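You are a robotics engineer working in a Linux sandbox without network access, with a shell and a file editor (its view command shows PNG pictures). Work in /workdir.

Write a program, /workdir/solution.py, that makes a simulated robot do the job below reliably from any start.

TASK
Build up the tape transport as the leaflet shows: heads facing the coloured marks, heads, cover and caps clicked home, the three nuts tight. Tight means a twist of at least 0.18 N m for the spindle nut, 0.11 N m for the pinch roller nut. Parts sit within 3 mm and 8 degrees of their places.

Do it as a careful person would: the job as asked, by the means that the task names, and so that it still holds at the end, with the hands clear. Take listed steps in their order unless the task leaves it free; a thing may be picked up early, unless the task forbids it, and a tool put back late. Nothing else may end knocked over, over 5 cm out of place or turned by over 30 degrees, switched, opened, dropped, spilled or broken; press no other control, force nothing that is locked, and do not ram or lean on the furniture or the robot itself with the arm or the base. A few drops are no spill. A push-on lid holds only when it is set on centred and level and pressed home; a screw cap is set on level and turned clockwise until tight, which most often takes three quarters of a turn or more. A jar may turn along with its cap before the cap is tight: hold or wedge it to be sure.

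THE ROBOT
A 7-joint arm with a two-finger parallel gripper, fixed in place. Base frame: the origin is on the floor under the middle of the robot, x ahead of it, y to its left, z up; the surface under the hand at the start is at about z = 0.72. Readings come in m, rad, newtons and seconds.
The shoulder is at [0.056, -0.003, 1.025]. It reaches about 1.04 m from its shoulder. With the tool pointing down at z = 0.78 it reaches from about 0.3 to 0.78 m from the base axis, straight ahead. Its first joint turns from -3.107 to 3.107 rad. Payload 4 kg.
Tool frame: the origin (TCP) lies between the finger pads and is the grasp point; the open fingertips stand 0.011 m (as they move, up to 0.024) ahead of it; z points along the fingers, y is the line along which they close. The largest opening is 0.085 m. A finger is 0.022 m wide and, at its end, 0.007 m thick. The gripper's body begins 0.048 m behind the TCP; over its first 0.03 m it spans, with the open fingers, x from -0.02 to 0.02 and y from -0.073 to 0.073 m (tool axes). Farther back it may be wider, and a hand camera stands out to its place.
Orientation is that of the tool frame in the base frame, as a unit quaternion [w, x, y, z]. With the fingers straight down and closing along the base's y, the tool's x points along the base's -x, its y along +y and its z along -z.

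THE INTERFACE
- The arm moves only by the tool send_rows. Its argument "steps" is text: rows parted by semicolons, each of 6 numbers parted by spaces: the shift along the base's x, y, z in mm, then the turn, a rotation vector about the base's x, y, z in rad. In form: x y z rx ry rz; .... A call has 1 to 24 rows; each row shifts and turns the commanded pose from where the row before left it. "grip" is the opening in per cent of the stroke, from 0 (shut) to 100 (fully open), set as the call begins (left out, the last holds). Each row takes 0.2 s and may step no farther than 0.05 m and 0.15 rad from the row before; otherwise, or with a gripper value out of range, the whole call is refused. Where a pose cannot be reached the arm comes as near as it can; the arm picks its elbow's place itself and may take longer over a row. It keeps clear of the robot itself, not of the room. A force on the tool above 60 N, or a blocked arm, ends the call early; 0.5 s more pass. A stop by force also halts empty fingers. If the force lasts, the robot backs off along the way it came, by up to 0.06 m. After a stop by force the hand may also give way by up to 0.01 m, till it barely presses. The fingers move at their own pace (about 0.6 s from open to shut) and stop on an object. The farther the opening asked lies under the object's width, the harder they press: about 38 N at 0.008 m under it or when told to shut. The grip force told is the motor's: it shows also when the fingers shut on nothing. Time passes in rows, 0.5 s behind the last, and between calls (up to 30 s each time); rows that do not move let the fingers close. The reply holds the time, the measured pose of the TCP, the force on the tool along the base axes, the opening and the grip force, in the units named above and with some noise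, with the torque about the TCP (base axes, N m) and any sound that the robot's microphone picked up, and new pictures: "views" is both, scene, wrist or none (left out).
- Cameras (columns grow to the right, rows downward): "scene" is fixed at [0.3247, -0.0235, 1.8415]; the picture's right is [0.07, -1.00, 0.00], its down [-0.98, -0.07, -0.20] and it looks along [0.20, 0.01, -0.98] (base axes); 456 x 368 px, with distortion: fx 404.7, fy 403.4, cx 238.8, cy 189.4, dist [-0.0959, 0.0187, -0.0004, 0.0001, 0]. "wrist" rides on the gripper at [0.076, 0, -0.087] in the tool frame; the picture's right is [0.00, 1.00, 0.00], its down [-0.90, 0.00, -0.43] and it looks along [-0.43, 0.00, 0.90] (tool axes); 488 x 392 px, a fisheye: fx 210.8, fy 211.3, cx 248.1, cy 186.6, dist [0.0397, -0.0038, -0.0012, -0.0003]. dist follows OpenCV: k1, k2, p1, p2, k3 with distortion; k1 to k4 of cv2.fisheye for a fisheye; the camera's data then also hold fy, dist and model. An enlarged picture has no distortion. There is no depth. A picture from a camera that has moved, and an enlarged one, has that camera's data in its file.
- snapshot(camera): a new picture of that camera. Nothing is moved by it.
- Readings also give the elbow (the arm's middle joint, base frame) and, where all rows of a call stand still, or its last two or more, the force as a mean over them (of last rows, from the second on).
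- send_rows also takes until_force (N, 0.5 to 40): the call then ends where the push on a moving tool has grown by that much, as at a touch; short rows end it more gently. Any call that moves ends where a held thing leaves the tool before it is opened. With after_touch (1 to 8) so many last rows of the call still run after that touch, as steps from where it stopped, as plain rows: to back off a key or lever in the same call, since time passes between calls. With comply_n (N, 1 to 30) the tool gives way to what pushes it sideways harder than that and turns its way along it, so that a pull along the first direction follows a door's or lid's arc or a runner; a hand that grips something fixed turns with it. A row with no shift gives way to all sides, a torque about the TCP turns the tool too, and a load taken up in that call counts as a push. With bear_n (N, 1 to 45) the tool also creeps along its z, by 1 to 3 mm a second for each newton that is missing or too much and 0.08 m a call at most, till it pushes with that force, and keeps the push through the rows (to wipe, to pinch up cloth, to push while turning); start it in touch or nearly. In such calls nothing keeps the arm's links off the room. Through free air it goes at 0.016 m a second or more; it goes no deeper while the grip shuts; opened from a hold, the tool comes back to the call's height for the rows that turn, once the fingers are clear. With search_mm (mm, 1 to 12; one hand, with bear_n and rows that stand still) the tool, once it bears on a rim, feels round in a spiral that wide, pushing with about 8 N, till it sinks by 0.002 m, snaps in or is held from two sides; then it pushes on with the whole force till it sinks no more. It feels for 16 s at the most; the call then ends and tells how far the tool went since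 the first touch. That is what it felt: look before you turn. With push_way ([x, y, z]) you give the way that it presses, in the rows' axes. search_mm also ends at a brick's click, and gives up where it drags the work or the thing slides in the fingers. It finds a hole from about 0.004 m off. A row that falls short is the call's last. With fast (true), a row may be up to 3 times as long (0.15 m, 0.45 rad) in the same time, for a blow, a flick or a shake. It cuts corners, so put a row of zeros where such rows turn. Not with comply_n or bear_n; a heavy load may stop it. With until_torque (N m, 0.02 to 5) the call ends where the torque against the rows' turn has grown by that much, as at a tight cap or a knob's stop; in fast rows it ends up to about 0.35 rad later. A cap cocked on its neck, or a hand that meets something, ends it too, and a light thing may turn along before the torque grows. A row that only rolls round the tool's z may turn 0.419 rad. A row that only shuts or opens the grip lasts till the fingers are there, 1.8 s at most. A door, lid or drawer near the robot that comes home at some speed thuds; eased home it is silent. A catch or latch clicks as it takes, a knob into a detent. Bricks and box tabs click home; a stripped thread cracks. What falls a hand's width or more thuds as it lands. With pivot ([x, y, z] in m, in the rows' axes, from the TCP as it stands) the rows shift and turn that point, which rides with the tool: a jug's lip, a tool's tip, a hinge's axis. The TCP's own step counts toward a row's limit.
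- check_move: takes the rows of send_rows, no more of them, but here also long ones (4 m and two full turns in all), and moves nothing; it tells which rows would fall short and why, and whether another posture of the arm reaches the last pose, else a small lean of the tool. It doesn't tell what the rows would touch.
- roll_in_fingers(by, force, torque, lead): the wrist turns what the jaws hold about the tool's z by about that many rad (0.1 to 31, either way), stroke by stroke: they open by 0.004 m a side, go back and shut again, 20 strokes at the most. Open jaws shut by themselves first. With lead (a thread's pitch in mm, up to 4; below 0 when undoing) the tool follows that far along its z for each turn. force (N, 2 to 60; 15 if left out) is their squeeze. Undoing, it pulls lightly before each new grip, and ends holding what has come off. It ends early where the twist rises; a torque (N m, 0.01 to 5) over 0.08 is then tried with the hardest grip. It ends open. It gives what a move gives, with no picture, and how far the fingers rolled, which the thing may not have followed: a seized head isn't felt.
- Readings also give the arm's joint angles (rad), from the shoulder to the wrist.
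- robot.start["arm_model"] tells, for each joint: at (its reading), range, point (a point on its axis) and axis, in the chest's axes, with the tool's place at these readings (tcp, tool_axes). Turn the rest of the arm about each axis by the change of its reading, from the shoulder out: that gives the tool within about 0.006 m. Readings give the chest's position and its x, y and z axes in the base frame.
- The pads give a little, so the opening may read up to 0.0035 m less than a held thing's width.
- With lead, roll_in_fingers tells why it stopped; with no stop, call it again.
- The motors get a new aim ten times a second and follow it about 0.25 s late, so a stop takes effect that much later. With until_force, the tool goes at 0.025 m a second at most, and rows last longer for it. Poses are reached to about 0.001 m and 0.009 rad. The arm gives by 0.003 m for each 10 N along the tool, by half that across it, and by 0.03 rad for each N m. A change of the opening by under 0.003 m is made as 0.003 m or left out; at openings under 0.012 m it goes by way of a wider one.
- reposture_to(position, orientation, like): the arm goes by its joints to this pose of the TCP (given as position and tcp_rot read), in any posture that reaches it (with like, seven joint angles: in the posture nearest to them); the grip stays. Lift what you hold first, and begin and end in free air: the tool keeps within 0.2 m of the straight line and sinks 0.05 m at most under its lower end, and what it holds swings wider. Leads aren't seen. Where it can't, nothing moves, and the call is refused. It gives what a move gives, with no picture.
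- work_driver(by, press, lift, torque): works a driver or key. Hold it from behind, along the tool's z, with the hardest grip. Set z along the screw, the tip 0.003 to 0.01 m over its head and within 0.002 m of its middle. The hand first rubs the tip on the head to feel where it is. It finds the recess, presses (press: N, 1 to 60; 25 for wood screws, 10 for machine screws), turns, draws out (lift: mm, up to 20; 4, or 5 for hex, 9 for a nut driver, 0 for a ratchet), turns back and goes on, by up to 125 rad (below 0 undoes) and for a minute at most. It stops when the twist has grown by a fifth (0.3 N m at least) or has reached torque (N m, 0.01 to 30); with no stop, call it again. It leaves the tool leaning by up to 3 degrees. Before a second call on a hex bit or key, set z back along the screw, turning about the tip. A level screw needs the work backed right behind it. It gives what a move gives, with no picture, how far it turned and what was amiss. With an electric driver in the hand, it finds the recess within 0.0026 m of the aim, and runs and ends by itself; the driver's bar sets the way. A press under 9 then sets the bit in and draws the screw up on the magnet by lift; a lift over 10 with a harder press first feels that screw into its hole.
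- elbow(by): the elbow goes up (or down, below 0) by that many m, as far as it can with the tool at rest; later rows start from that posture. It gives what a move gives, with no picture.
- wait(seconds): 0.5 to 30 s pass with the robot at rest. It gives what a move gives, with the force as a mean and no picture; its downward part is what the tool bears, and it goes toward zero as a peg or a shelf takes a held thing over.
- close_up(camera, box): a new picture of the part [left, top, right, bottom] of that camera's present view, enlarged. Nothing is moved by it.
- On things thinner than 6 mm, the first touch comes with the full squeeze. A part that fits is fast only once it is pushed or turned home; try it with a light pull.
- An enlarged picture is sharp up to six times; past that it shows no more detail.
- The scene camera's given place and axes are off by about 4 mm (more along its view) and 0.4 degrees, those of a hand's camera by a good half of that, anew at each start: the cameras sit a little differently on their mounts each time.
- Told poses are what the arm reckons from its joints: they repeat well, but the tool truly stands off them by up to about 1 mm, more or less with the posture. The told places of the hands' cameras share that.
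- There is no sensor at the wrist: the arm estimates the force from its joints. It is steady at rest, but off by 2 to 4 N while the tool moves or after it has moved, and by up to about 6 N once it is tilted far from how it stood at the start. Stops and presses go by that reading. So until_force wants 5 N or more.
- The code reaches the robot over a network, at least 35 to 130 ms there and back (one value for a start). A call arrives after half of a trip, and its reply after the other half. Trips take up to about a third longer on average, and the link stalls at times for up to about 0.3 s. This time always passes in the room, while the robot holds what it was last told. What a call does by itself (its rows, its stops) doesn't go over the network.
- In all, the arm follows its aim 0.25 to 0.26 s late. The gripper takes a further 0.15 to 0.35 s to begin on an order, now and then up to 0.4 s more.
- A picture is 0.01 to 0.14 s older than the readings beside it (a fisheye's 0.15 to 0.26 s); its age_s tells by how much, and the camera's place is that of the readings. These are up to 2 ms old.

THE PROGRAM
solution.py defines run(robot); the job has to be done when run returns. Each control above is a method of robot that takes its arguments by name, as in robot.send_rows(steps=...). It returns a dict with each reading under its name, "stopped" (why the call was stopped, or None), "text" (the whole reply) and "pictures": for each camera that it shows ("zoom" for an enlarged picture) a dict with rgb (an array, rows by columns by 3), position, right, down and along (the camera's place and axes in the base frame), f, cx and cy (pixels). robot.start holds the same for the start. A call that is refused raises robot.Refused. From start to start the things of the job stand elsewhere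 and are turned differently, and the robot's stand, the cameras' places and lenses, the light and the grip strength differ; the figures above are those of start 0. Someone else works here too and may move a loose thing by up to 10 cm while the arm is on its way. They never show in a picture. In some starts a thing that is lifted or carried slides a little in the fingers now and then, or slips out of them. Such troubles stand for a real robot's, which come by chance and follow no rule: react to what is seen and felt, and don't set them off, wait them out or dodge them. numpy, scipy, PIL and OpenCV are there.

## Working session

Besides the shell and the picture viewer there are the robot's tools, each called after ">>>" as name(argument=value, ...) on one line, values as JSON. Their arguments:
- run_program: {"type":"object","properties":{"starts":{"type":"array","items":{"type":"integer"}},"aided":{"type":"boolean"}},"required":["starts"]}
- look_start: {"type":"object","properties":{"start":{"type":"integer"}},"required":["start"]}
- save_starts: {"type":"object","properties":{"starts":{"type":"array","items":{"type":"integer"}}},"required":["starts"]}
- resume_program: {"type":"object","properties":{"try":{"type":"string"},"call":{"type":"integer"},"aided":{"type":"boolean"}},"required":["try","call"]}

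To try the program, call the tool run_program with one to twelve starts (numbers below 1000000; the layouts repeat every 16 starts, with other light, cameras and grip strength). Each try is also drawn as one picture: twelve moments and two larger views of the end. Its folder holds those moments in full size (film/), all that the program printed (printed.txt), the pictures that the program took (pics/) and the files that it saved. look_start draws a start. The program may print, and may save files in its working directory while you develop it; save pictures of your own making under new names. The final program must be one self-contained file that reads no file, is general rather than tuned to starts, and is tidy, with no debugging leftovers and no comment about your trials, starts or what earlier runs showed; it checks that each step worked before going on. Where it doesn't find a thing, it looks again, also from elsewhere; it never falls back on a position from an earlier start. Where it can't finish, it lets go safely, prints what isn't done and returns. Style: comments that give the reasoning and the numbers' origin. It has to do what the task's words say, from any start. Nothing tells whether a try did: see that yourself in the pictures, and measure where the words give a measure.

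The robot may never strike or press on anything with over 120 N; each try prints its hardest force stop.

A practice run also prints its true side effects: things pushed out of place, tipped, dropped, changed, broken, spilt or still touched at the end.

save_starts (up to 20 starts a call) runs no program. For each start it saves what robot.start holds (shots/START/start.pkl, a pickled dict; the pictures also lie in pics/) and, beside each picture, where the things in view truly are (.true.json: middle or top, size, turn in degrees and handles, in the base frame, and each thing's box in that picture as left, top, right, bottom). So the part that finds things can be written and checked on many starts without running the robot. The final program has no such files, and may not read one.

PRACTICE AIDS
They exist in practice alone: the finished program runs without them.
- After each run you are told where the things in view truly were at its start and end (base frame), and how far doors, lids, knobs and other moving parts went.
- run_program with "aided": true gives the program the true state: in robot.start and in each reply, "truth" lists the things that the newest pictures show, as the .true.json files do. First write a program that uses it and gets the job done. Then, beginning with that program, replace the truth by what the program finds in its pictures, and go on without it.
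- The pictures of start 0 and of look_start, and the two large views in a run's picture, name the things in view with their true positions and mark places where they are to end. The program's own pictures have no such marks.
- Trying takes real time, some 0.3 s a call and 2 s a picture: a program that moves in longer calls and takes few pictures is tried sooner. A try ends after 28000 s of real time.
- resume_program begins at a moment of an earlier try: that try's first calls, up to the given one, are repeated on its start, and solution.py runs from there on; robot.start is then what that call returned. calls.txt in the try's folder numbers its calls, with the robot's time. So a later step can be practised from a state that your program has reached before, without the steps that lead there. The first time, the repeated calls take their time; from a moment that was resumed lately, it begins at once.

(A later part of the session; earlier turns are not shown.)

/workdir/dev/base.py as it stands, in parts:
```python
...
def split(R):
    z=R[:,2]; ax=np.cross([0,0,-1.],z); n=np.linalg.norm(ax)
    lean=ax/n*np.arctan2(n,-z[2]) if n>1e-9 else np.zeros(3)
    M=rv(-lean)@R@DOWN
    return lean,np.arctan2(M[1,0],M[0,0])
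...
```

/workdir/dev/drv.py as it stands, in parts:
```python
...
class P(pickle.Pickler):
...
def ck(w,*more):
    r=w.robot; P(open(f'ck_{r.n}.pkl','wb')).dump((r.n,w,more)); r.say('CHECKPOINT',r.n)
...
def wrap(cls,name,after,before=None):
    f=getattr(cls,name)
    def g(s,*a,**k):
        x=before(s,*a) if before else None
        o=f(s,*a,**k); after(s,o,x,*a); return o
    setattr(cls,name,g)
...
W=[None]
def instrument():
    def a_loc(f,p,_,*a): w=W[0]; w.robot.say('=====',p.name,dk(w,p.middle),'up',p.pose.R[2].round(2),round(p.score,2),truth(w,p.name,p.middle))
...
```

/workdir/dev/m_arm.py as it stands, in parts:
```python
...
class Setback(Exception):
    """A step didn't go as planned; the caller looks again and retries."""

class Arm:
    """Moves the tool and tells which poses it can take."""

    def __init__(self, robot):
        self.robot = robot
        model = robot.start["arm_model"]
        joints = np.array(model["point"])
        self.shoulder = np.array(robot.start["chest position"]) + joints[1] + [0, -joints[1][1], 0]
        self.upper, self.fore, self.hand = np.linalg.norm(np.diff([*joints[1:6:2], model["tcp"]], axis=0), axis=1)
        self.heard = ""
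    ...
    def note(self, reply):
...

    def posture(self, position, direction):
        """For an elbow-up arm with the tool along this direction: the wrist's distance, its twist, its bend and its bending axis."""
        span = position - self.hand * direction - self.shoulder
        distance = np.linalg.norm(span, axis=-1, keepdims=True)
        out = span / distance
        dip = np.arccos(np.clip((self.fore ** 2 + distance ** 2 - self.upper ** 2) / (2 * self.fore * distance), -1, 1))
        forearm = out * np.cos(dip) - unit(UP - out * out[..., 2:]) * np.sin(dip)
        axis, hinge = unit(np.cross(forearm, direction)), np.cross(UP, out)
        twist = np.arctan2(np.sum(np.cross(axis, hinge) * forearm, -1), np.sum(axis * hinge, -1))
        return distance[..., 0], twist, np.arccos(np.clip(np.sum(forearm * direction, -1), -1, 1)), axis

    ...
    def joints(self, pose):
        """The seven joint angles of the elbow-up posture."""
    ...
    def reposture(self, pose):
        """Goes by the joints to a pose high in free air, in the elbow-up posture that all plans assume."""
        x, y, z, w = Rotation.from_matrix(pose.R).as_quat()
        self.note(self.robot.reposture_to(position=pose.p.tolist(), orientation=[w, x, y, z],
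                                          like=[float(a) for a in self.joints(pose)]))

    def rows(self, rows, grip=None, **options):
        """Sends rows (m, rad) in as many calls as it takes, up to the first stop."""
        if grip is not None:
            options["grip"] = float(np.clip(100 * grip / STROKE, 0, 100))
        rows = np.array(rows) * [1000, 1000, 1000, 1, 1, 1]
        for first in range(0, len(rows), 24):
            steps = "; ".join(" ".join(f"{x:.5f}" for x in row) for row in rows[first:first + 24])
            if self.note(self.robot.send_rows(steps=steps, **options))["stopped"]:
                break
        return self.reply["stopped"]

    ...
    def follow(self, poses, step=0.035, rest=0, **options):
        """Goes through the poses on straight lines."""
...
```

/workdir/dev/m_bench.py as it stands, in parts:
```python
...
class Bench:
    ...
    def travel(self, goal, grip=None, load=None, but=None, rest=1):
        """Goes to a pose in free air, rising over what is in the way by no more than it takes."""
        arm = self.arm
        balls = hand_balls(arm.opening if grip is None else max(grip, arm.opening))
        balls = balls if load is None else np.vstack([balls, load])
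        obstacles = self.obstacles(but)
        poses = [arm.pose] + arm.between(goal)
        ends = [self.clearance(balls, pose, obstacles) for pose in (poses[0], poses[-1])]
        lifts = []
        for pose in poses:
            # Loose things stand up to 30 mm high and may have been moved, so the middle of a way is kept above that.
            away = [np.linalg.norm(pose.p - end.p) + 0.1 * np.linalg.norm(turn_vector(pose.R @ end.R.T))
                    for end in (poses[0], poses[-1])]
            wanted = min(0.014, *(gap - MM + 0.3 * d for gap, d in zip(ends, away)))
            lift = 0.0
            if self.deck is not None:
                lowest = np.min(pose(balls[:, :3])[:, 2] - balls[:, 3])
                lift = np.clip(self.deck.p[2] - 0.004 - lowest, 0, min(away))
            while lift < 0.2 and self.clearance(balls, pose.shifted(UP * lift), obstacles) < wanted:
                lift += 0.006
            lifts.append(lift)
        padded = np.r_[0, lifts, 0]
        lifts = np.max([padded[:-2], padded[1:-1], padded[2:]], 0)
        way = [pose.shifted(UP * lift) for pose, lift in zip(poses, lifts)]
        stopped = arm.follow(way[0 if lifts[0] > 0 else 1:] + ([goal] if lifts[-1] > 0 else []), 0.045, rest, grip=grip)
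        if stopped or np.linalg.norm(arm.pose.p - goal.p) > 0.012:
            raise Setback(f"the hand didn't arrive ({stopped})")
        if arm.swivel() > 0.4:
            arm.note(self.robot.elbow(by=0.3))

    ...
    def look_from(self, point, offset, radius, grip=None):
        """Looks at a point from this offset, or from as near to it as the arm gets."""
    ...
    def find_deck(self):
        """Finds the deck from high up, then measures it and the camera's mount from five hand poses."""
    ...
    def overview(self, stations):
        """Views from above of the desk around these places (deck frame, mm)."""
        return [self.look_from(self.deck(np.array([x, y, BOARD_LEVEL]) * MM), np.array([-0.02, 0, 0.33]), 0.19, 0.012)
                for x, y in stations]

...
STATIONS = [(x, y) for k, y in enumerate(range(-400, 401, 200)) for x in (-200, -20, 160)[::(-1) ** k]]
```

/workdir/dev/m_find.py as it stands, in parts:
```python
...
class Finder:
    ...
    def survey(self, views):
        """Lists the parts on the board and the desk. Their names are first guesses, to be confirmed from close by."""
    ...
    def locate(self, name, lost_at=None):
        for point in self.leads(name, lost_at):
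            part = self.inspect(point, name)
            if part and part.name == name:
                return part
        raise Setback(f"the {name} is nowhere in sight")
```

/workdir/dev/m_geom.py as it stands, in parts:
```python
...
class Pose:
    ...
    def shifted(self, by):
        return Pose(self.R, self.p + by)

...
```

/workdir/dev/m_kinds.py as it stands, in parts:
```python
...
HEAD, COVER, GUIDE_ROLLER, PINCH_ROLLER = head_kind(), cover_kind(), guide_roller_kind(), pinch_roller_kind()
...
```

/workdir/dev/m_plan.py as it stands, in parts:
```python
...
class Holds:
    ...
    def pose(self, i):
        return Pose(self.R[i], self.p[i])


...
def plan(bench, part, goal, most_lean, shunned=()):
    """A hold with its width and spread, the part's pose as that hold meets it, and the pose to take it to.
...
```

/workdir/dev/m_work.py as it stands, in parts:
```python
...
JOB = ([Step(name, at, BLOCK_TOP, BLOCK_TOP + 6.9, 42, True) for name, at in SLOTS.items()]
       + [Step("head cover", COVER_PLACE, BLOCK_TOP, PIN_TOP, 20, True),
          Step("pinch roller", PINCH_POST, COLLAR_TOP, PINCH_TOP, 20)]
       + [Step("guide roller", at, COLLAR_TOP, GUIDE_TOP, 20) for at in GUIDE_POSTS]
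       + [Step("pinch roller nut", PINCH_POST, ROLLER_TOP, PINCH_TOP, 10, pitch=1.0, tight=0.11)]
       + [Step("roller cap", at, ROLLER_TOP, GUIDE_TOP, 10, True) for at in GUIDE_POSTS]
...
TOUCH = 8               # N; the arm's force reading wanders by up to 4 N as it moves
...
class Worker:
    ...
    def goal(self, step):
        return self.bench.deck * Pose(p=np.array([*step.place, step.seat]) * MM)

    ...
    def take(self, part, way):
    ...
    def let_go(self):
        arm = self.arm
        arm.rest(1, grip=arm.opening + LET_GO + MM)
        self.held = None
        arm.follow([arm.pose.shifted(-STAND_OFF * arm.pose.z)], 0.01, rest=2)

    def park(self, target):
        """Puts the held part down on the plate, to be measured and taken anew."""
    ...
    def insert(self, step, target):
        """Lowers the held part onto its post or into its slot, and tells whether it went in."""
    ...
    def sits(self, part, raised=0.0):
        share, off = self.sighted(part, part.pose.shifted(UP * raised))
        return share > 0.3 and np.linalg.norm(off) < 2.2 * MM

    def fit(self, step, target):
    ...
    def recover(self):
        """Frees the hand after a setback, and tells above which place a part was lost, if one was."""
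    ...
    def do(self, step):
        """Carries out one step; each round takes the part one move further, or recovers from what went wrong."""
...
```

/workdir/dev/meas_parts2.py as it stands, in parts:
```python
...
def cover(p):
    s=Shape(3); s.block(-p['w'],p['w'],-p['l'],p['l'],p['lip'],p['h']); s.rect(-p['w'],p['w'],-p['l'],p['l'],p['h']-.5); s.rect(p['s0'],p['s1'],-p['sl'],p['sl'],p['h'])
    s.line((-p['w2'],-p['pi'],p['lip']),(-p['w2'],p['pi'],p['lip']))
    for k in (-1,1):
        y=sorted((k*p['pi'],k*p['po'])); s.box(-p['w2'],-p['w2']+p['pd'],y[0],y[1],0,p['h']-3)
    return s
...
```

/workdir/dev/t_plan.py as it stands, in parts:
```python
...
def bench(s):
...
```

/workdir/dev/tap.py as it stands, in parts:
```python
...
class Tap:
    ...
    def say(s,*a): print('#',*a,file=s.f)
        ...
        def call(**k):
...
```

```bash
cd /workdir/dev; cat m_work.py drv.py tap.py lg.sh
```

```text
from m_plan import *


# ---------------------------------------------------------------- taking, carrying and fitting

# The leaflet's steps. Levels are those of the part's underside over the plate (mm): where it ends up, and where it would
# stand on the rim if it missed. A nut has its thread's pitch (mm) and the twist that the task calls tight (N m).
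Step = collections.namedtuple("Step", "name place seat rim most_lean clicks pitch tight", defaults=(False, 0, 0))
ROLLER_TOP = COLLAR_TOP + 16

JOB = ([Step(name, at, BLOCK_TOP, BLOCK_TOP + 6.9, 42, True) for name, at in SLOTS.items()]
       + [Step("head cover", COVER_PLACE, BLOCK_TOP, PIN_TOP, 20, True),
          Step("pinch roller", PINCH_POST, COLLAR_TOP, PINCH_TOP, 20)]
       + [Step("guide roller", at, COLLAR_TOP, GUIDE_TOP, 20) for at in GUIDE_POSTS]
       + [Step("pinch roller nut", PINCH_POST, ROLLER_TOP, PINCH_TOP, 10, pitch=1.0, tight=0.11)]
       + [Step("roller cap", at, ROLLER_TOP, GUIDE_TOP, 10, True) for at in GUIDE_POSTS]
       + [Step("reel table", at, COLLAR_TOP, SPINDLE_TOP, 20) for at in SPINDLES]
       + [Step("spindle nut", at, ROLLER_TOP, SPINDLE_TOP, 10, pitch=1.25, tight=0.18) for at in SPINDLES])

FREE_TURNS = 6          # a nut set on its post rests on the thread's start, this many turns above its seat
TOUCH = 8               # N; the arm's force reading wanders by up to 4 N as it moves
STAND_OFF = 0.03
FINE = np.array([2.5, 2, 1.5, 1, 0.7]) * MM


class Worker:
    def __init__(self, robot):
        self.robot, self.bench = robot, Bench(robot)
        self.arm, self.finder = self.bench.arm, Finder(self.bench)
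        self.part = None      # the part last gripped, while its whereabouts depend on the hand
        self.held = None      # its pose in the tool frame
        self.shunned = []

    def goal(self, step):
        return self.bench.deck * Pose(p=np.array([*step.place, step.seat]) * MM)

    def sighted(self, part, pose):
        """Looks from where the hand is for the part at this pose: the share of its outline that shows, and how far off it is."""
        kind, middle = part.kind, pose(part.kind.middle)
        view = self.bench.look(middle, kind.radius + 0.012)
        view.screens += self.bench.obstacles(but=part)[2:]
        seen = refine(kind.shape, pose, [view], FINE, (0.001, 0.02))
        # One view tells little along its line of sight.
        off, sight = seen(kind.middle) - middle, unit(middle - view.camera.p)
        return evidence(kind, seen, [view])[1], off - sight * (off @ sight)

    # -- taking

    def take(self, part, way):
        bench, arm = self.bench, self.arm
        grasp = way.met * way.hold
        bench.travel(grasp.shifted(-STAND_OFF * grasp.z), way.width + way.spread, rest=2)
        share, off = self.sighted(part, part.pose)
        if share < 0.3:
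            raise Setback(f"the {part.name} isn't where it was")
        grasp = grasp.shifted(off)
        self.shunned.append(grasp)
        arm.settle(grasp.shifted(-STAND_OFF * grasp.z))
        if arm.follow([grasp], 0.005, until_force=TOUCH + 1) and (grasp.p - arm.pose.p) @ grasp.z > 2 * MM:
            raise Setback(f"the fingers met something on their way to the {part.name}")
        arm.settle(grasp, tries=1)
        arm.rest(1, grip=0)
        # The pads give, so the opening reads up to 3.5 mm under the width.
        if not -4 * MM < arm.opening - way.width < 2 * MM:
            arm.rest(1, grip=max(arm.opening + LET_GO, way.width + way.spread))
            raise Setback(f"what the fingers shut on hasn't the width of the {part.name}")
        self.shunned.pop()
        self.part, self.held = part, arm.pose.inverse() * way.met.shifted(off)
        self.held.p[1] = way.hold.inverse().p[1]
        if arm.follow([arm.pose.shifted(UP * STAND_OFF)], 0.008):
            raise Setback(f"the {part.name} didn't come up")

    def load(self):
        points = self.held(self.part.kind.shape.points[::4])
        return np.c_[points, np.full(len(points), 2 * MM)]

    def measure_hold(self):
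        """Fits the held part in the tool frame. It can slide and pivot in the pads' plane, so fits start from all over that."""
        kind, before = self.part.kind, self.held
        view = self.bench.look(self.arm.pose(before(kind.middle)), kind.radius + 0.015)
        view.camera, view.screens = view.tool.inverse() * view.camera, [(view.screens[0][0], Pose())]
        fits = []
        for x, z, tilt in lattice((-4, -2, 0, 2, 4), (0, 4), (-0.2, 0, 0.2)):
            R = turn(Y * tilt) @ before.R
            pose = Pose(R, before(kind.middle) + np.array([x, 0, z]) * MM - R @ kind.middle)
            pose = refine(kind.shape, pose, [view], FINE, (0.002, 0.0005, 0.0007, 0.03, 0.07, 0.03))
            length, share = evidence(kind, pose, [view])
            moved = np.linalg.norm(pose(kind.middle) - before(kind.middle)) + 0.015 * angle(pose.z, before.z)
            fits.append((length * np.exp(-moved / 0.04), share, pose))
        _, share, self.held = max(fits, key=lambda fit: fit[0])
        return share

    def hover(self, target):
        """Brings the held part over its target, clear of all on the deck, and gives the target as the arm reckons here.

        That reckoning is off by up to a millimetre, which varies with the posture, so the deck is measured anew.
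        """
        bench, part = self.bench, self.part
        lowest = target(part.kind.shape.points)[:, 2].min() - bench.deck.p[2]
        bench.travel(target.shifted(UP * (0.04 - lowest)) * self.held.inverse(), load=self.load(), but=part, rest=3)
        share = self.measure_hold()
        view = bench.look(target.p, 0.075)
        view.screens += [(other.kind.shape, view.tool * self.held if other is part else other.pose) for other in bench.parts]
        here = refine(DECK, bench.deck, [view], FINE, (0.001, 0.001, 0.0004, 0.001, 0.001, 0.002))
        return here * bench.deck.inverse() * target, share

    def let_go(self):
        arm = self.arm
        arm.rest(1, grip=arm.opening + LET_GO + MM)
        self.held = None
        arm.follow([arm.pose.shifted(-STAND_OFF * arm.pose.z)], 0.01, rest=2)

    def park(self, target):
        """Puts the held part down on the plate, to be measured and taken anew."""
        arm, part = self.arm, self.part
        self.hover(target)
        down = (target * self.held.inverse()).shifted(-UP * 0.004)
        arm.follow([down.shifted(UP * 0.02)], 0.01)
        arm.follow([down], 0.004, until_force=TOUCH - 2)
        self.check_hold()
        self.let_go()
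        part.pose, self.part = target, None

    def check_hold(self):
        if self.arm.opening < 0.01:
            raise Setback(f"the {self.part.name} slipped out of the fingers")

    # -- fitting

    def bear(self, force, rows=8, **options):
        self.arm.rest(rows, bear_n=force, push_way=[0, 0, -1], **options)

    def clicked(self):
        return "snap" in self.arm.heard or "click" in self.arm.heard

    def insert(self, step, target):
        """Lowers the held part onto its post or into its slot, and tells whether it went in."""
        arm = self.arm
        target, share = self.hover(target)
        seated = target * self.held.inverse()
        if share < 0.35 or not self.usable(seated, step):
            raise Setback(f"the {step.name} has shifted too far in the fingers")

        def height():
            return (arm.pose.p - seated.p)[2] / MM - FREE_TURNS * step.pitch

        arm.settle(Pose(seated.R, np.r_[seated.p[:2], arm.pose.p[2]]))
        arm.heard = ""
        arm.follow([seated.shifted(-UP * 0.003)], 0.004, until_force=TOUCH)
        self.check_hold()
        if step.clicks:
            # At 15 N a head has sunk 2 mm into its slot. Feeling round would cock it, so that is kept for a true miss.
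            touched = height()
            self.bear(15)
            if not self.clicked() and height() > max((step.rim - step.seat) / 2, touched - 1.2):
                self.bear(20, 2, search_mm=4)
            if not self.clicked():
                self.bear(23)      # beyond this the part slides in the fingers
            went_in = self.clicked() or height() < (step.rim - step.seat) / 2
            self.bear(6, 5)
        else:
            if height() > 1.5:
                self.bear(10, 2, search_mm=4)
            went_in = height() < 2.5
        self.check_hold()
        return went_in

    def usable(self, seated, step):
        """Whether the hand can be at this pose, now that the hold has been measured."""
        gap = self.bench.clearance(hand_balls(self.arm.opening + LET_GO), seated.shifted(UP * FREE_TURNS * step.pitch * MM),
                                   self.bench.obstacles(but=self.part))
        return gap > 0 and angle(seated.z, self.arm.pose.z) < 0.3

    def upright(self, tips, opening, roll):
        """The tool pointing straight down with its fingertips at a place and its last joint at this angle."""
        return Pose(facing(np.arctan2(tips[1], tips[0]) + np.pi + roll), tips + UP * tip_ahead(opening))

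    def press(self, part):
        """Presses a part home with the shut fingertips, which can push harder than a grip holds; a long part at its ends too."""
        arm, top = self.arm, part.kind.shape.points[:, 2].max()
        for y in (0, 0.04, -0.04) if part.kind is COVER else (0,):
            on_top = self.upright(part.pose([0, y, top]), 0, 0)
            self.bench.travel(on_top.shifted(UP * 0.015), 0)
            arm.follow([on_top.shifted(-UP * 0.003)], 0.004, until_force=TOUCH)
            self.bear(36, 10)
            home = (arm.pose.p - on_top.p)[2] < 1.2 * MM
            self.bear(6, 5)
            arm.follow([on_top.shifted(UP * 0.02)], 0.01)
            if self.clicked():
                return True
        return home

    def tighten(self, step, part):
        """Runs a nut down and tightens it to 1.6 times what is asked, as the twist is only estimated from the joints."""
        arm, bench = self.arm, self.bench
        width, left = 2 * part.kind.shape.barrels[0][2], FREE_TURNS * step.pitch * MM
        # The fingertips grip the upper 9 mm of the nut. A stroke takes the last joint back by 2.6 rad.
        seated = self.upright(part.pose.p + UP * 0.004, width, 1.3)
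        bench.travel(seated.shifted(UP * (left + 0.02)), width + SPREAD, rest=2)
        seated = seated.shifted(self.sighted(part, part.pose.shifted(UP * left))[1] * [1, 1, 0])
        if arm.follow([seated.shifted(UP * left)], 0.004, until_force=TOUCH + 1):
            return False
        stops = 0
        for _ in range(8):
            arm.settle(Pose(swing(arm.pose.z, -UP) @ arm.pose.R, seated.p + UP * left), tries=2)
            reply = arm.note(self.robot.roll_in_fingers(by=16, lead=step.pitch, torque=1.6 * step.tight))
            left = max(0.0, left - reply["fingers rolled"] / (2 * np.pi) * step.pitch * MM)
            # Tight is when the twist is reached again with hardly any more turning.
            stops = stops + 1 if "torque asked for" in (reply["stopped"] or "") else 0
            if stops > 1 and reply["fingers rolled"] < 0.3:
                break
        arm.follow([arm.pose.shifted(UP * STAND_OFF)], 0.01, rest=2)
        return stops > 1

    def sits(self, part, raised=0.0):
        share, off = self.sighted(part, part.pose.shifted(UP * raised))
        return share > 0.3 and np.linalg.norm(off) < 2.2 * MM

    def fit(self, step, target):
        arm, part = self.arm, self.part
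        for _ in range(3):
            if self.insert(step, target):
                break
            arm.follow([arm.pose.shifted(UP * 0.02)], 0.005)
        else:
            raise Setback(f"the {step.name} doesn't go in")
        self.let_go()
        part.pose, self.part = target, None
        if not self.sits(part, FREE_TURNS * step.pitch * MM):
            raise Setback(f"the {step.name} doesn't sit in its place")
        if step.clicks and not self.clicked() and not self.press(part):
            raise Setback(f"the {step.name} doesn't click home")
        if step.pitch and not (self.tighten(step, part) and self.sits(part)):
            raise Setback(f"the {step.name} doesn't come tight on its seat")
        part.fitted = True

    # -- the job

    def recover(self):
        """Frees the hand after a setback, and tells above which place a part was lost, if one was."""
        arm, bench, part = self.arm, self.bench, self.part
        if part and arm.opening > 0.01:
            now = arm.pose * self.held
            for x, y in PARKING:
                place = bench.deck(np.array([x, y, 0]) * MM)
                if all(np.linalg.norm((other.middle - place)[:2]) > 0.035 for other in bench.parts if other is not part):
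                    break
            target = now.shifted(place - np.r_[now(part.kind.middle)[:2], now(part.kind.shape.points)[:, 2].min()])
            arm.follow([arm.pose.shifted(UP * STAND_OFF)], 0.005)
            try:
                self.park(target)
                return None
            except Setback:
                if arm.opening > 0.01:
                    raise
        lost_at = arm.pose(UP * tip_ahead(0)) if part else None
        if part:
            bench.parts.remove(part)
        self.part = self.held = None
        arm.follow([arm.pose.shifted(-STAND_OFF * arm.pose.z)], 0.01)
        return lost_at

    def do(self, step):
        """Carries out one step; each round takes the part one move further, or recovers from what went wrong."""
        lost_at, self.shunned = None, []
        for _ in range(14):
            part = self.finder.locate(step.name, lost_at)
            lost_at = None
            try:
                way = plan(self.bench, part, self.goal(step), np.radians(step.most_lean), self.shunned)
                self.take(part, way)
                if way.final:
                    return self.fit(step, way.target)
                self.park(way.target)
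            except Setback as setback:
                print(f"{setback}; looking again")
                lost_at = self.recover()
        raise Setback(f"the {step.name} couldn't be fitted")
"""dev helpers: checkpoints, truth comparison, pictures"""
import pickle,sys,traceback
from m_work import *
import m_kinds
from tap import Tap,SKIP
from measure import draw
KINDS={k:v for k,v in vars(m_kinds).items() if isinstance(v,Kind)}
class P(pickle.Pickler):
    def persistent_id(s,o):
        if isinstance(o,Tap): return 'robot'
        if isinstance(o,Kind): return [k for k,v in KINDS.items() if v is o][0]
def ck(w,*more):
    r=w.robot; P(open(f'ck_{r.n}.pkl','wb')).dump((r.n,w,more)); r.say('CHECKPOINT',r.n)
def restore(robot,fn):
    class U(pickle.Unpickler):
        def persistent_load(s,k): return robot if k=='robot' else KINDS[k]
    robot.n,w,more=U(open('/workdir/runs/'+fn,'rb')).load(); return w,more
def dk(w,p): return (w.bench.deck.inverse()(p)*1000).round(1).tolist()
def truth(w,name,near):
    T=[t for t in w.robot.truth or [] if t['name']==name]
    if not T: return None
    t=min(T,key=lambda t:np.linalg.norm(np.array(t['centre'])-near))
    return f"true-est {((np.array(t['centre'])-near)*1000).round(1).tolist()} yaw {t.get('yaw')} tilt {t.get('tilt')} z {t.get('foot_top_z')}"+''.join(f' {k}={v}' for k,v in t.items() if k not in('name','centre','size','yaw','tilt','foot_top_z','box'))
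def pic(w,tag,view,shape=None,pose=None):
    cv2.imwrite(f'{w.robot.n:04d}_{tag}.png',draw(view,shape,pose))

def said(arm): return ' | '.join(l for l in arm.reply['text'].split('\n') if l.split(':')[0] not in SKIP)[:150]
import m_work,m_find,time
def wrap(cls,name,after,before=None):
    f=getattr(cls,name)
    def g(s,*a,**k):
        x=before(s,*a) if before else None
        o=f(s,*a,**k); after(s,o,x,*a); return o
    setattr(cls,name,g)
def r1(v,k=1000): return np.round(np.array(v)*k,1).tolist()
W=[None]
def instrument():
    def a_loc(f,p,_,*a): w=W[0]; w.robot.say('=====',p.name,dk(w,p.middle),'up',p.pose.R[2].round(2),round(p.score,2),truth(w,p.name,p.middle))
    wrap(Finder,'locate',a_loc)
    def b_take(w,part,way): g=way.met*way.hold; w.robot.say(f'plan w{way.width*1000:.0f} sp{way.spread*1000:.0f} final={way.final} cost {way.cost:.1f} lean {np.degrees(angle(g.z,-UP)):.0f}/{np.degrees(angle(way.hold.z,-UP)):.0f}',r1(way.hold.p))
    wrap(Worker,'take',lambda *a:0,b_take)
    def b_look(b,*a): return 0
    def a_look(b,v,*a): b.lastview=copy.copy(v); b.lastview.screens=list(v.screens)
    wrap(Bench,'look',a_look)
    def a_sight(w,o,_,part,pose): w.robot.say('sighted',part.name,round(o[0],2),r1(o[1]),truth(w,part.name,pose(part.kind.middle))); pic(w,'sight',w.bench.lastview,part.kind.shape,pose)
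    wrap(Worker,'sighted',a_sight)
    def a_hold(w,o,h0):
        K=w.part.kind; v=w.bench.lastview
        w.robot.say('held',round(o,2),'tool',r1(w.held(K.middle)-h0(K.middle)),turn_vector(w.held.R@h0.R.T).round(2),'world',r1(v.tool.R@(w.held(K.middle)-h0(K.middle))),truth(w,w.part.name,v.tool(w.held(K.middle))))
        pic(w,'held',v,K.shape,v.tool*w.held); v.tensors={}; pickle.dump((w.part.name,v,h0,w.held,[t for t in w.robot.truth or [] if t['name']==w.part.name]),open(f'held_{w.robot.n}.pkl','wb'))
    wrap(Worker,'measure_hold',a_hold,lambda w:w.held)
    def a_hov(w,o,_,t): w.seated=o[0]*w.held.inverse(); w.robot.say('local',r1(o[0].p-t.p))
    wrap(Worker,'hover',a_hov)
    def st(w): return r1(w.arm.pose.p-w.seated.p)
    wrap(Worker,'bear',lambda w,o,x,f,*a:w.robot.say('bear',f,x,'->',st(w),w.arm.force.round(0),said(w.arm)[:110]),lambda w,*a:st(w))
    wrap(Worker,'insert',lambda w,o,*a:w.robot.say('insert',o,st(w)))
    wrap(Worker,'press',lambda w,o,*a:w.robot.say('PRESS',o))
    wrap(Worker,'recover',lambda w,o,x:w.robot.say('RECOVERED',None if o is None else dk(w,o)),lambda w:w.robot.say('SETBACK',sys.exc_info()[1],'|',said(w.arm)))
def job(robot,steps=None,fn=None,nuts=True):
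    r=Tap(robot); instrument()
    if not nuts: Worker.tighten=lambda *a:True; f=Worker.sits; Worker.sits=lambda w,p,raised=None:f(w,p,raised or 0) if raised is not None else True
    if fn: w,(k0,)=restore(r,fn); W[0]=w; w.arm.note(robot.start)
    else:
        w=W[0]=Worker(r); k0=0; w.bench.find_deck(); w.finder.survey(w.bench.overview(STATIONS))
        r.say('survey',[(p.name,round(float(p.score),2)) for p in w.bench.parts],len(w.finder.doubtful))
    for k,step in enumerate(JOB):
        if k<k0 or (steps and k not in steps): continue
        w.bench.lastview=None; ck(w,k); w.do(step)
    r.say('DONE',round(time.time()-r.t0)); return w
"""dev wrapper around the robot: logs calls to log.txt, keeps truth"""
import time,numpy as np
SKIP=('time','position','tcp_rot','contact_force','wrist_torque','gripper_width','grasp_force','joint angles','elbow','chest position','chest axes',"joints allow a turn about the tool's z of",'mean force','mean torque')
class Tap:
    def __init__(s,robot):
        s._r=robot; s.start=robot.start; s.Refused=robot.Refused; s.f=open('log.txt','w',buffering=1); s.n=0; s.t0=time.time(); s.truth=robot.start.get('truth'); s.last=time.time()
    def say(s,*a): print('#',*a,file=s.f)
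    def __getattr__(s,name):
        def call(**k):
            t=time.time(); o=getattr(s._r,name)(**k); s.n+=1
            if o.get('truth'): s.truth=o['truth']
            kk={a:(round(b,2) if isinstance(b,float) else b) for a,b in k.items() if a!='steps'}
            if 'steps' in k:
                R=np.array([[float(x) for x in r.split()] for r in k['steps'].split(';')]); kk['n']=len(R); kk['d']=R.sum(0).round(2).tolist()
            m=f"{s.n} [{t-s.t0:.0f}s cpu{t-s.last:.1f}] {name} {kk}"
            if 'position' in o: m+=f" -> {o['position']} F{o['contact_force']} w{o['gripper_width']} g{o['grasp_force']} j={np.round(o['joint angles'],1).tolist()} "+' | '.join(l for l in o['text'].split('\n') if l.split(':')[0] not in SKIP)
            print(m,file=s.f); s.last=time.time(); return o
        return call
#!/bin/bash
# condensed log: notes, sounds, stops, special calls
grep -E "^#|heard|roll_in|$2_zzz" /workdir/runs/$1/log.txt | sed -E 's/ j=\[[^]]*\]//; s/^([0-9]+) \[[^]]*\] send_rows.*heard/\1 heard/; s/\[[0-9]+s cpu[0-9.]+\] //' | cut -c1-${3:-420}
```

```bash
cd /workdir/dev; python - <<'EOF'
import re
s=open('m_work.py').read()
i=s.index('    def do(self, step):')
s=s[:i]+'''    def do(self, step):
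        """Carries out one step; each round takes the part one move further, or recovers from what went wrong."""
        self.shunned, troubled = [], False
        for _ in range(14):
            try:
                lost_at = self.recover() if troubled else None
                troubled = True
                part = self.finder.locate(step.name, lost_at)
                if part is None:
                    raise GivenUp(f"the {step.name} is nowhere in sight")
                way = plan(self.bench, part, self.goal(step), np.radians(step.most_lean), self.shunned)
                self.take(part, way)
                if way.final:
                    return self.fit(step, way.target)
                self.park(way.target)
                troubled = False
            except Setback as setback:
                print(f"{setback}; trying again")
        raise GivenUp(f"the {step.name} couldn't be fitted")

    def prepare(self):
        for _ in range(3):
            try:
                self.bench.find_deck()
                return self.finder.survey(self.bench.overview(STATIONS))
            except Setback as setback:
                print(f"{setback}; trying again")
        raise GivenUp("the deck couldn't be measured")

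    def missing(self):
        """The fitted parts that a last look doesn't find in their places. The heads are hidden by the cover."""
        amiss = []
        for part in self.bench.parts:
            if part.fitted and part.kind is not HEAD:
                self.bench.look_from(part.middle, np.array([-0.05, 0, 0.2]), 0.05)
                if not self.sits(part):
                    amiss.append(part.name)
        return amiss

    def withdraw(self):
        """Puts down whatever is held and lifts the hand clear."""
        try:
            if self.part:
                self.recover()
        except Setback:
            # It can't be carried to the plate, so it is lowered onto what is under it.
            self.arm.follow([self.arm.pose.shifted(-UP * 0.15)], 0.005, until_force=TOUCH)
            self.let_go()
        self.arm.follow([self.arm.pose.shifted(UP * 0.1)], rest=2)


def run(robot):
    worker, left = Worker(robot), list(JOB)
    try:
        worker.prepare()
        while left:
            worker.do(left[0])
            left.pop(0)
        amiss = worker.missing()
        print(f"Not seen in place at the end: {', '.join(amiss)}" if amiss else "The tape transport is built up.")
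    except (GivenUp, Setback) as reason:
        print(f"Stopped, as {reason}. Not done: {', '.join(step.name for step in left) or 'the last look'}.")
    worker.withdraw()
'''
open('m_work.py','w').write(s)
s=open('m_find.py').read()
s=s.replace('''        raise Setback(f"the {name} is nowhere in sight")''','''        return None''')
open('m_find.py','w').write(s)
s=open('m_arm.py').read()
s=s.replace('''class Arm:
''','''class GivenUp(Exception):
    """Retrying hasn't helped."""


class Arm:
''')
s=s.replace('''        self.note(self.robot.reposture_to(position=pose.p.tolist(), orientation=[w, x, y, z],
                                          like=[float(a) for a in self.joints(pose)]))
''','''        self.call("reposture_to", position=pose.p.tolist(), orientation=[w, x, y, z], like=[float(a) for a in self.joints(pose)])
''')
s=s.replace('''    def posture(self, position''','''    def call(self, control, **arguments):
        try:
            return self.note(getattr(self.robot, control)(**arguments))
        except self.robot.Refused as refusal:
            raise Setback(f"the robot refused a move ({refusal})") from None

    def posture(self, position''')
s=s.replace('''self.note(self.robot.send_rows(steps=steps, **options))["stopped"]''','''self.call("send_rows", steps=steps, **options)["stopped"]''')
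open('m_arm.py','w').write(s)
s=open('m_bench.py').read()
s=s.replace('arm.note(self.robot.elbow(by=0.3))','arm.call("elbow", by=0.3)')
open('m_bench.py','w').write(s)
s=open('m_work.py').read()
s=s.replace('arm.note(self.robot.roll_in_fingers(by=16, lead=step.pitch, torque=1.6 * step.tight))','arm.call("roll_in_fingers", by=16, lead=step.pitch, torque=1.6 * step.tight)')
open('m_work.py','w').write(s)
s=open('drv.py').read()
s=s.replace("def a_loc(f,p,_,*a): w=W[0]; w.robot.say(","def a_loc(f,p,_,*a): w=W[0]; p and w.robot.say(")
s+='''
def full(robot):
    """the real top level, with logging"""
    r=Tap(robot); instrument()
    def a_init(w,*a): W[0]=w
    wrap(Worker,'__init__',a_init)
    wrap(Worker,'prepare',lambda w,*a:r.say('survey',[(p.name,round(float(p.score),2)) for p in w.bench.parts],len(w.finder.doubtful)))
    def b_do(w,step): w.bench.lastview=None; ck(w,[i for i,s in enumerate(JOB) if s is step][0])
    wrap(Worker,'do',lambda *a:0,b_do)
    import builtins
    def pr(*a): r.say('PRINT',*a); builtins.print(*a)
    m_work.print=pr
    m_work.run(r); r.say('DONE',round(time.time()-r.t0),'cpu',round(time.process_time()))
'''
open('drv.py','w').write(s)
EOF
cat > build.py <<'EOF'
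"""joins the modules into /workdir/solution.py"""
import re,sys
head=open('/workdir/dev/head.txt').read()
body=[]
for m in 'geom view model arm fit bench kinds find plan work'.split():
    s=open(f'/workdir/dev/m_{m}.py').read()
    s=re.sub(r'^(from \S+ import .*|import \S+)\n','',s,flags=re.M).strip('\n')
    body.append(s)
open(sys.argv[1] if len(sys.argv)>1 else '/workdir/solution.py','w').write(head+'\n'+'\n\n\n'.join(body)+'\n')
EOF
cat > head.txt <<'EOF'
"""Builds up the tape transport in the leaflet's order.

Everything is measured with the hand's camera, by fitting known outlines to enlarged pictures: first the deck and the
camera's own mount, then each part just before it is taken, and again in the fingers over its place. A part that can't
be taken as it has to be fitted is put down on the deck's plate and taken anew. Fitting goes by feel and by the clicks.
"""
import collections
import functools
import itertools

import cv2
import numpy as np
from scipy import sparse
from scipy.spatial import cKDTree
from scipy.spatial.transform import Rotation
EOF
cat > devsol.sh <<'EOF'
cat > /workdir/solution.py <<'E'
import sys; sys.path.insert(0,'/workdir/dev')
import drv
def run(robot):
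    drv.full(robot)
E
EOF
python build.py /tmp/sol.py; python -c "import sys; sys.path.insert(0,'/tmp'); import sol"; python -m pyflakes /tmp/sol.py; wc /tmp/sol.py; grep -n "copy\." m_*.py; sh devsol.sh
```

```text
 1768 11387 88596 /tmp/sol.py
python3.13: No module named pyflakes
```

>>> run_program(starts=[2,3,5,7], aided=true)

```text
start 2: the program ran to its end; ended at 1135 s after 555 calls; force stops 0; side effects: none; picture: runs/022_start2/film.png
truly, at the start (base frame, m): reel table middle [0.76, 0.427, 0.74], turned 88.0 degrees; guide roller middle [0.619, -0.216, 0.74], turned -44.0 degrees; reel table middle [0.55, 0.481, 0.736], turned -52.0 degrees; guide roller middle [0.572, -0.3, 0.734], turned 171.0 degrees; pinch roller middle [0.754, -0.258, 0.74], turned 3.0 degrees; erase head middle [0.732, -0.007, 0.741], turned 101.0 degrees; record head middle [0.756, -0.206, 0.741], turned 172.0 degrees; play head middle [0.642, -0.136, 0.741], turned 2.0 degrees; head cover middle [0.698, 0.365, 0.746], turned -90.0 degrees; spindle nut middle [0.548, 0.363, 0.738], turned -5.0 degrees; roller cap middle [0.513, -0.21, 0.738], turned 62.0 degrees; spindle nut middle [0.491, 0.399, 0.738], turned -171.0 degrees; roller cap middle [0.315, -0.159, 0.726], turned -164.0 degrees; pinch roller nut middle [0.391, -0.112, 0.727], turned 144.0 degrees; tape transport middle [0.573, 0.09, 0.767], turned -90.0 degrees; brown work board middle [0.613, 0.09, 0.731], turned -90.0 degrees
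truly, at the end (base frame, m): reel table middle [0.76, 0.427, 0.74], turned 88.0 degrees; guide roller middle [0.523, 0.214, 0.784], turned -3.0 degrees; reel table middle [0.55, 0.482, 0.736], turned -52.0 degrees; guide roller middle [0.537, -0.036, 0.784], turned -109.0 degrees; pinch roller middle [0.499, 0.02, 0.784], turned 54.0 degrees; head cover middle [0.517, 0.112, 0.795], turned -90.0 degrees; spindle nut middle [0.548, 0.363, 0.738], turned -5.0 degrees; spindle nut middle [0.491, 0.399, 0.738], turned -171.0 degrees; roller cap middle [0.523, 0.213, 0.81], turned -135.0 degrees; pinch roller nut middle [0.499, 0.02, 0.799], turned 155.0 degrees; tape transport middle [0.573, 0.09, 0.767], turned -90.0 degrees; brown work board middle [0.613, 0.09, 0.731], turned -90.0 degrees; tape transport leaflet middle [0.886, 0.09, 0.853], turned -90.0 degrees; red synthesiser lead middle [0.63, -0.335, 0.723]; red synthesiser plug middle [0.491, -0.314, 0.727], turned -90.0 degrees; red synthesiser plug middle [0.491, -0.356, 0.727], turned -90.0 degrees
the roller cap doesn't click home; trying again
Stopped, as the roller cap is nowhere in sight. Not done: roller cap, reel table, reel table, spindle nut, spindle nut.

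start 3: the program ran to its end; ended at 1466 s after 572 calls; force stops 0; side effects: none; picture: runs/022_start3/film.png
truly, at the start (base frame, m): reel table middle [0.779, 0.307, 0.738], turned 118.0 degrees; guide roller middle [0.743, -0.331, 0.74], turned 38.0 degrees; reel table middle [0.594, 0.332, 0.74], turned -31.0 degrees; guide roller middle [0.685, -0.332, 0.74], turned -114.0 degrees; pinch roller middle [0.591, -0.231, 0.74], turned 88.0 degrees; erase head middle [0.752, 0.084, 0.741], turned -46.0 degrees; record head middle [0.687, -0.286, 0.749], turned -90.0 degrees; play head middle [0.609, -0.163, 0.741], turned 104.0 degrees; head cover middle [0.68, 0.417, 0.744], turned -88.0 degrees; spindle nut middle [0.345, 0.179, 0.727], turned 142.0 degrees; roller cap middle [0.495, -0.209, 0.738], turned 155.0 degrees; spindle nut middle [0.48, 0.373, 0.738], turned 127.0 degrees; roller cap middle [0.472, -0.292, 0.738], turned -50.0 degrees; pinch roller nut middle [0.438, -0.226, 0.727], turned -177.0 degrees; tape transport middle [0.573, 0.04, 0.767], turned -90.0 degrees; brown work board middle [0.613, 0.04, 0.731], turned -90.0 degrees
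truly, at the end (base frame, m): reel table middle [0.625, -0.042, 0.784], turned -127.0 degrees; guide roller middle [0.523, 0.164, 0.784], turned 90.0 degrees; reel table middle [0.625, 0.122, 0.784], turned -49.0 degrees; guide roller middle [0.537, -0.087, 0.784], turned -37.0 degrees; pinch roller middle [0.499, -0.03, 0.784], turned 146.0 degrees; head cover middle [0.517, 0.062, 0.795], turned -90.0 degrees; spindle nut middle [0.625, 0.122, 0.798], turned 108.0 degrees; roller cap middle [0.523, 0.164, 0.798], turned -165.0 degrees; spindle nut middle [0.625, -0.042, 0.798], turned 55.0 degrees; roller cap middle [0.537, -0.086, 0.798], turned -27.0 degrees; pinch roller nut middle [0.499, -0.03, 0.799], turned -164.0 degrees; tape transport middle [0.573, 0.04, 0.767], turned -90.0 degrees; brown work board middle [0.613, 0.04, 0.731], turned -90.0 degrees; tape transport leaflet middle [0.886, 0.04, 0.853], turned -90.0 degrees; red synthesiser plug middle [0.491, -0.364, 0.727], turned -90.0 degrees
the hand didn't arrive (stopped in row 16: the held thing left the tool; the commanded pose is now the measured one); trying again
The tape transport is built up.

start 5: the program ran to its end; ended at 1601 s after 630 calls; force stops 0; side effects: none; picture: runs/022_start5/film.png
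truly, at the start (base frame, m): reel table middle [0.512, 0.474, 0.739], turned 103.0 degrees; guide roller middle [0.577, -0.281, 0.74], turned -145.0 degrees; reel table middle [0.694, 0.349, 0.74], turned -92.0 degrees; guide roller middle [0.653, -0.183, 0.74], turned -90.0 degrees; pinch roller middle [0.792, -0.281, 0.74], turned -19.0 degrees; erase head middle [0.789, -0.002, 0.741], turned 72.0 degrees; record head middle [0.811, -0.2, 0.741], turned -117.0 degrees; play head middle [0.784, -0.094, 0.741], turned -61.0 degrees; head cover middle [0.786, 0.427, 0.746], turned -79.0 degrees; spindle nut middle [0.469, 0.33, 0.727], turned -67.0 degrees; roller cap middle [0.435, -0.231, 0.726], turned -84.0 degrees; spindle nut middle [0.527, 0.397, 0.738], turned 17.0 degrees; roller cap middle [0.519, -0.103, 0.738], turned 147.0 degrees; pinch roller nut middle [0.49, -0.146, 0.727], turned 77.0 degrees
truly, at the end (base frame, m): reel table middle [0.675, 0.007, 0.784], turned 32.0 degrees; guide roller middle [0.573, 0.213, 0.784], turned -97.0 degrees; reel table middle [0.675, 0.171, 0.784], turned -105.0 degrees; guide roller middle [0.587, -0.037, 0.784], turned -78.0 degrees; pinch roller middle [0.549, 0.019, 0.784], turned 34.0 degrees; head cover middle [0.567, 0.112, 0.795], turned -90.0 degrees; spindle nut middle [0.675, 0.172, 0.798], turned -106.0 degrees; roller cap middle [0.573, 0.214, 0.798], turned -5.0 degrees; spindle nut middle [0.675, 0.008, 0.798], turned -28.0 degrees; roller cap middle [0.587, -0.036, 0.798], turned -155.0 degrees; pinch roller nut middle [0.549, 0.02, 0.799], turned 86.0 degrees; tape transport middle [0.623, 0.09, 0.767], turned -90.0 degrees; brown work board middle [0.663, 0.09, 0.731], turned -90.0 degrees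; tape transport leaflet middle [0.936, 0.09, 0.853], turned -90.0 degrees
the hand didn't arrive (stopped in row 8: the held thing left the tool; the commanded pose is now the measured one); trying again
the head cover didn't come up; trying again
the hand didn't arrive (stopped in row 3: the held thing left the tool; the commanded pose is now the measured one); trying again
The tape transport is built up.

start 7: the program ran to its end; ended at 1351 s after 504 calls; force stops 0; side effects: none; picture: runs/022_start7/film.png
truly, at the start (base frame, m): reel table middle [0.613, 0.268, 0.74], turned -90.0 degrees; guide roller middle [0.653, -0.256, 0.74], turned -57.0 degrees; reel table middle [0.601, 0.383, 0.74], turned -122.0 degrees; guide roller middle [0.71, -0.336, 0.74], turned 138.0 degrees; pinch roller middle [0.596, -0.206, 0.74], turned -101.0 degrees; erase head middle [0.758, -0.16, 0.741], turned -109.0 degrees; record head middle [0.767, -0.292, 0.741], turned -60.0 degrees; play head middle [0.745, 0.003, 0.741], turned -42.0 degrees; head cover middle [0.753, 0.324, 0.746], turned 95.0 degrees; spindle nut middle [0.455, 0.266, 0.738], turned 149.0 degrees; roller cap middle [0.512, -0.258, 0.738], turned 127.0 degrees; spindle nut middle [0.513, 0.396, 0.738], turned 150.0 degrees; roller cap middle [0.463, -0.233, 0.738], turned 47.0 degrees; pinch roller nut middle [0.349, -0.28, 0.727], turned 137.0 degrees; red synthesiser plug middle [0.491, -0.364, 0.727], turned -90.0 degrees; red synthesiser plug middle [0.491, -0.406, 0.727], turned -90.0 degrees
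truly, at the end (base frame, m): reel table middle [0.625, 0.122, 0.784], turned -102.0 degrees; guide roller middle [0.523, 0.164, 0.784], turned -38.0 degrees; reel table middle [0.625, -0.042, 0.784], turned -159.0 degrees; guide roller middle [0.537, -0.086, 0.784], turned 174.0 degrees; pinch roller middle [0.499, -0.03, 0.784], turned -45.0 degrees; record head middle [0.517, 0.062, 0.788], turned -91.0 degrees; head cover middle [0.517, 0.062, 0.795], turned -90.0 degrees; spindle nut middle [0.625, -0.042, 0.798], turned 82.0 degrees; roller cap middle [0.537, -0.086, 0.798], turned 145.0 degrees; spindle nut middle [0.625, 0.122, 0.798], turned 106.0 degrees; roller cap middle [0.523, 0.164, 0.798], turned 93.0 degrees; pinch roller nut middle [0.499, -0.03, 0.799], turned -169.0 degrees; tape transport middle [0.573, 0.04, 0.767], turned -90.0 degrees; brown work board middle [0.613, 0.04, 0.731], turned -90.0 degrees; tape transport leaflet middle [0.886, 0.04, 0.853], turned -90.0 degrees; red synthesiser plug middle [0.491, -0.364, 0.727], turned -90.0 degrees
The tape transport is built up.
```

```bash
cd /workdir; for s in 2 3 5 7; do tail -1 runs/022_start$s/log.txt; done; grep -n "roll_in" runs/022_start7/log.txt | sed -E 's/ j=\[[^]]*\]//' | cut -c1-420; echo; grep -n "^#" runs/022_start2/log.txt | tail -22 | cut -c1-260
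```

```text
# DONE 1003 cpu 171
# DONE 1374 cpu 119
# DONE 1368 cpu 140
# DONE 1254 cpu 98
393:300 [506s cpu0.0] roll_in_fingers {'by': 16, 'lead': 1.0, 'torque': 0.18} -> [0.5, -0.0302, 0.8235] F[1.3, 2.6, -0.4] w0.035 g0.1 fingers rolled: 16.005 | strokes: 6
395:302 [581s cpu0.0] roll_in_fingers {'by': 16, 'lead': 1.0, 'torque': 0.18} -> [0.4997, -0.0302, 0.8224] F[1.6, 4.2, -1.4] w0.035 g0.0 fingers rolled: 14.137 | strokes: 6
397:304 [653s cpu0.0] roll_in_fingers {'by': 16, 'lead': 1.0, 'torque': 0.18} -> [0.4999, -0.0304, 0.8206] F[0.4, 3.2, -0.9] w0.0346 g0.0 fingers rolled: 7.592 | strokes: 5 | stopped: the twist at the wrist rose to the torque asked for
400:307 [693s cpu0.0] roll_in_fingers {'by': 16, 'lead': 1.0, 'torque': 0.18} -> [0.4997, -0.0305, 0.8201] F[2.3, 0.9, -0.5] w0.0346 g0.1 fingers rolled: 0.035 | strokes: 2 | stopped: the twist at the wrist rose to the torque asked for
566:427 [833s cpu0.0] roll_in_fingers {'by': 16, 'lead': 1.25, 'torque': 0.29} -> [0.6255, 0.1221, 0.826] F[0.5, 2.6, -0.3] w0.041 g0.1 fingers rolled: 16.005 | strokes: 6
569:430 [896s cpu0.0] roll_in_fingers {'by': 16, 'lead': 1.25, 'torque': 0.29} -> [0.626, 0.1217, 0.8222] F[0.1, 1.7, 0.9] w0.041 g0.1 fingers rolled: 13.788 | strokes: 5
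571:432 [951s cpu0.0] roll_in_fingers {'by': 16, 'lead': 1.25, 'torque': 0.29} -> [0.6259, 0.1219, 0.8192] F[0.0, 3.4, -1.3] w0.041 g0.0 fingers rolled: 7.854 | strokes: 5 | stopped: the twist at the wrist rose to the torque asked for
574:435 [1009s cpu0.0] roll_in_fingers {'by': 16, 'lead': 1.25, 'torque': 0.29} -> [0.6257, 0.1223, 0.8203] F[-0.4, 0.3, 0.7] w0.041 g0.1 fingers rolled: 0.017 | strokes: 2 | stopped: the twist at the wrist rose to the torque asked for
611:462 [1046s cpu0.0] roll_in_fingers {'by': 16, 'lead': 1.25, 'torque': 0.29} -> [0.6256, -0.0421, 0.8245] F[0.6, 1.0, 0.9] w0.0414 g0.0 fingers rolled: 16.005 | strokes: 6
613:464 [1111s cpu0.0] roll_in_fingers {'by': 16, 'lead': 1.25, 'torque': 0.29} -> [0.6256, -0.0425, 0.8212] F[1.1, 2.4, 0.5] w0.0414 g0.0 fingers rolled: 13.788 | strokes: 5
615:466 [1164s cpu0.0] roll_in_fingers {'by': 16, 'lead': 1.25, 'torque': 0.29} -> [0.6261, -0.0426, 0.8213] F[-0.2, 2.2, 0.3] w0.0422 g0.2 fingers rolled: 8.308 | strokes: 5 | stopped: the twist at the wrist rose to the torque asked for
617:468 [1218s cpu0.0] roll_in_fingers {'by': 16, 'lead': 1.25, 'torque': 0.29} -> [0.6259, -0.0428, 0.82] F[-1.1, 1.7, 0.2] w0.041 g0.1 fingers rolled: 0.035 | strokes: 2 | stopped: the twist at the wrist rose to the torque asked for

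419:# bear 6 [1.7, 1.5, 1.4] -> [1.7, 1.5, 1.6] [-0.  1.  9.] 
420:# insert True [1.7, 1.5, 1.6]
424:# sighted roller cap 0.41 [1.1, 0.6, -0.7] true-est [2.3, 2.2, 4.6] yaw 112.0 tilt 37 z [0.791, 0.814]
428:# bear 36 [-1.5, -1.1, 13.5] -> [-1.0, -0.8, 12.6] [-8. -2. 30.] 
430:# bear 6 [-1.0, -0.8, 12.6] -> [-1.6, -1.0, 13.2] [-3. -0. 11.] 
432:# PRESS False
433:# PRINT the roller cap doesn't click home; trying again
434:# SETBACK None | 
436:# RECOVERED None
486:# ===== roller cap [-257.2, -249.0, -45.6] up [0. 0. 1.] 0.81 true-est [-0.8, -0.1, -0.8] yaw -164.0 tilt 0 z [0.72, 0.732]
487:# plan w18 sp12 final=True cost 1.7 lean 10/10 [-0.1, 0.0, 29.0]
490:# sighted roller cap 0.89 [0.1, 0.1, -0.1] true-est [-0.8, -0.1, -0.8] yaw -164.0 tilt 0 z [0.72, 0.732]
499:# held 0.85 tool [-1.9, -0.1, 1.1] [ 0.   -0.02 -0.  ] world [-1.8, -1.0, -0.7] true-est [-0.0, 0.3, 0.4] yaw -135.0 tilt 0 z [0.812, 0.824]
501:# local [-0.3, 0.5, 0.8]
505:# bear 15 [0.3, 0.0, 17.8] -> [0.2, 0.1, 16.6] [-4.  0. 13.] 
507:# bear 20 [0.2, 0.1, 16.6] -> [-2.4, -2.6, 10.9] [-3.  0.  9.] the tool went since the first touch: [-0.0026, -0.0026, -0.0055] | heard: snap | stopped in row 2: it sank and
509:# bear 6 [-2.4, -2.6, 10.9] -> [-2.2, -2.5, 10.9] [-2. -1.  6.] 
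510:# insert True [-2.2, -2.5, 10.9]
514:# sighted roller cap 0.46 [-0.2, -0.1, 0.2] true-est [-0.7, 0.2, -0.4] yaw 110.0 tilt 0 z [0.792, 0.804]
515:# CHECKPOINT 396
674:# PRINT Stopped, as the roller cap is nowhere in sight. Not done: roller cap, reel table, reel table, spindle nut, spindle nut.
676:# DONE 1003 cpu 171
```

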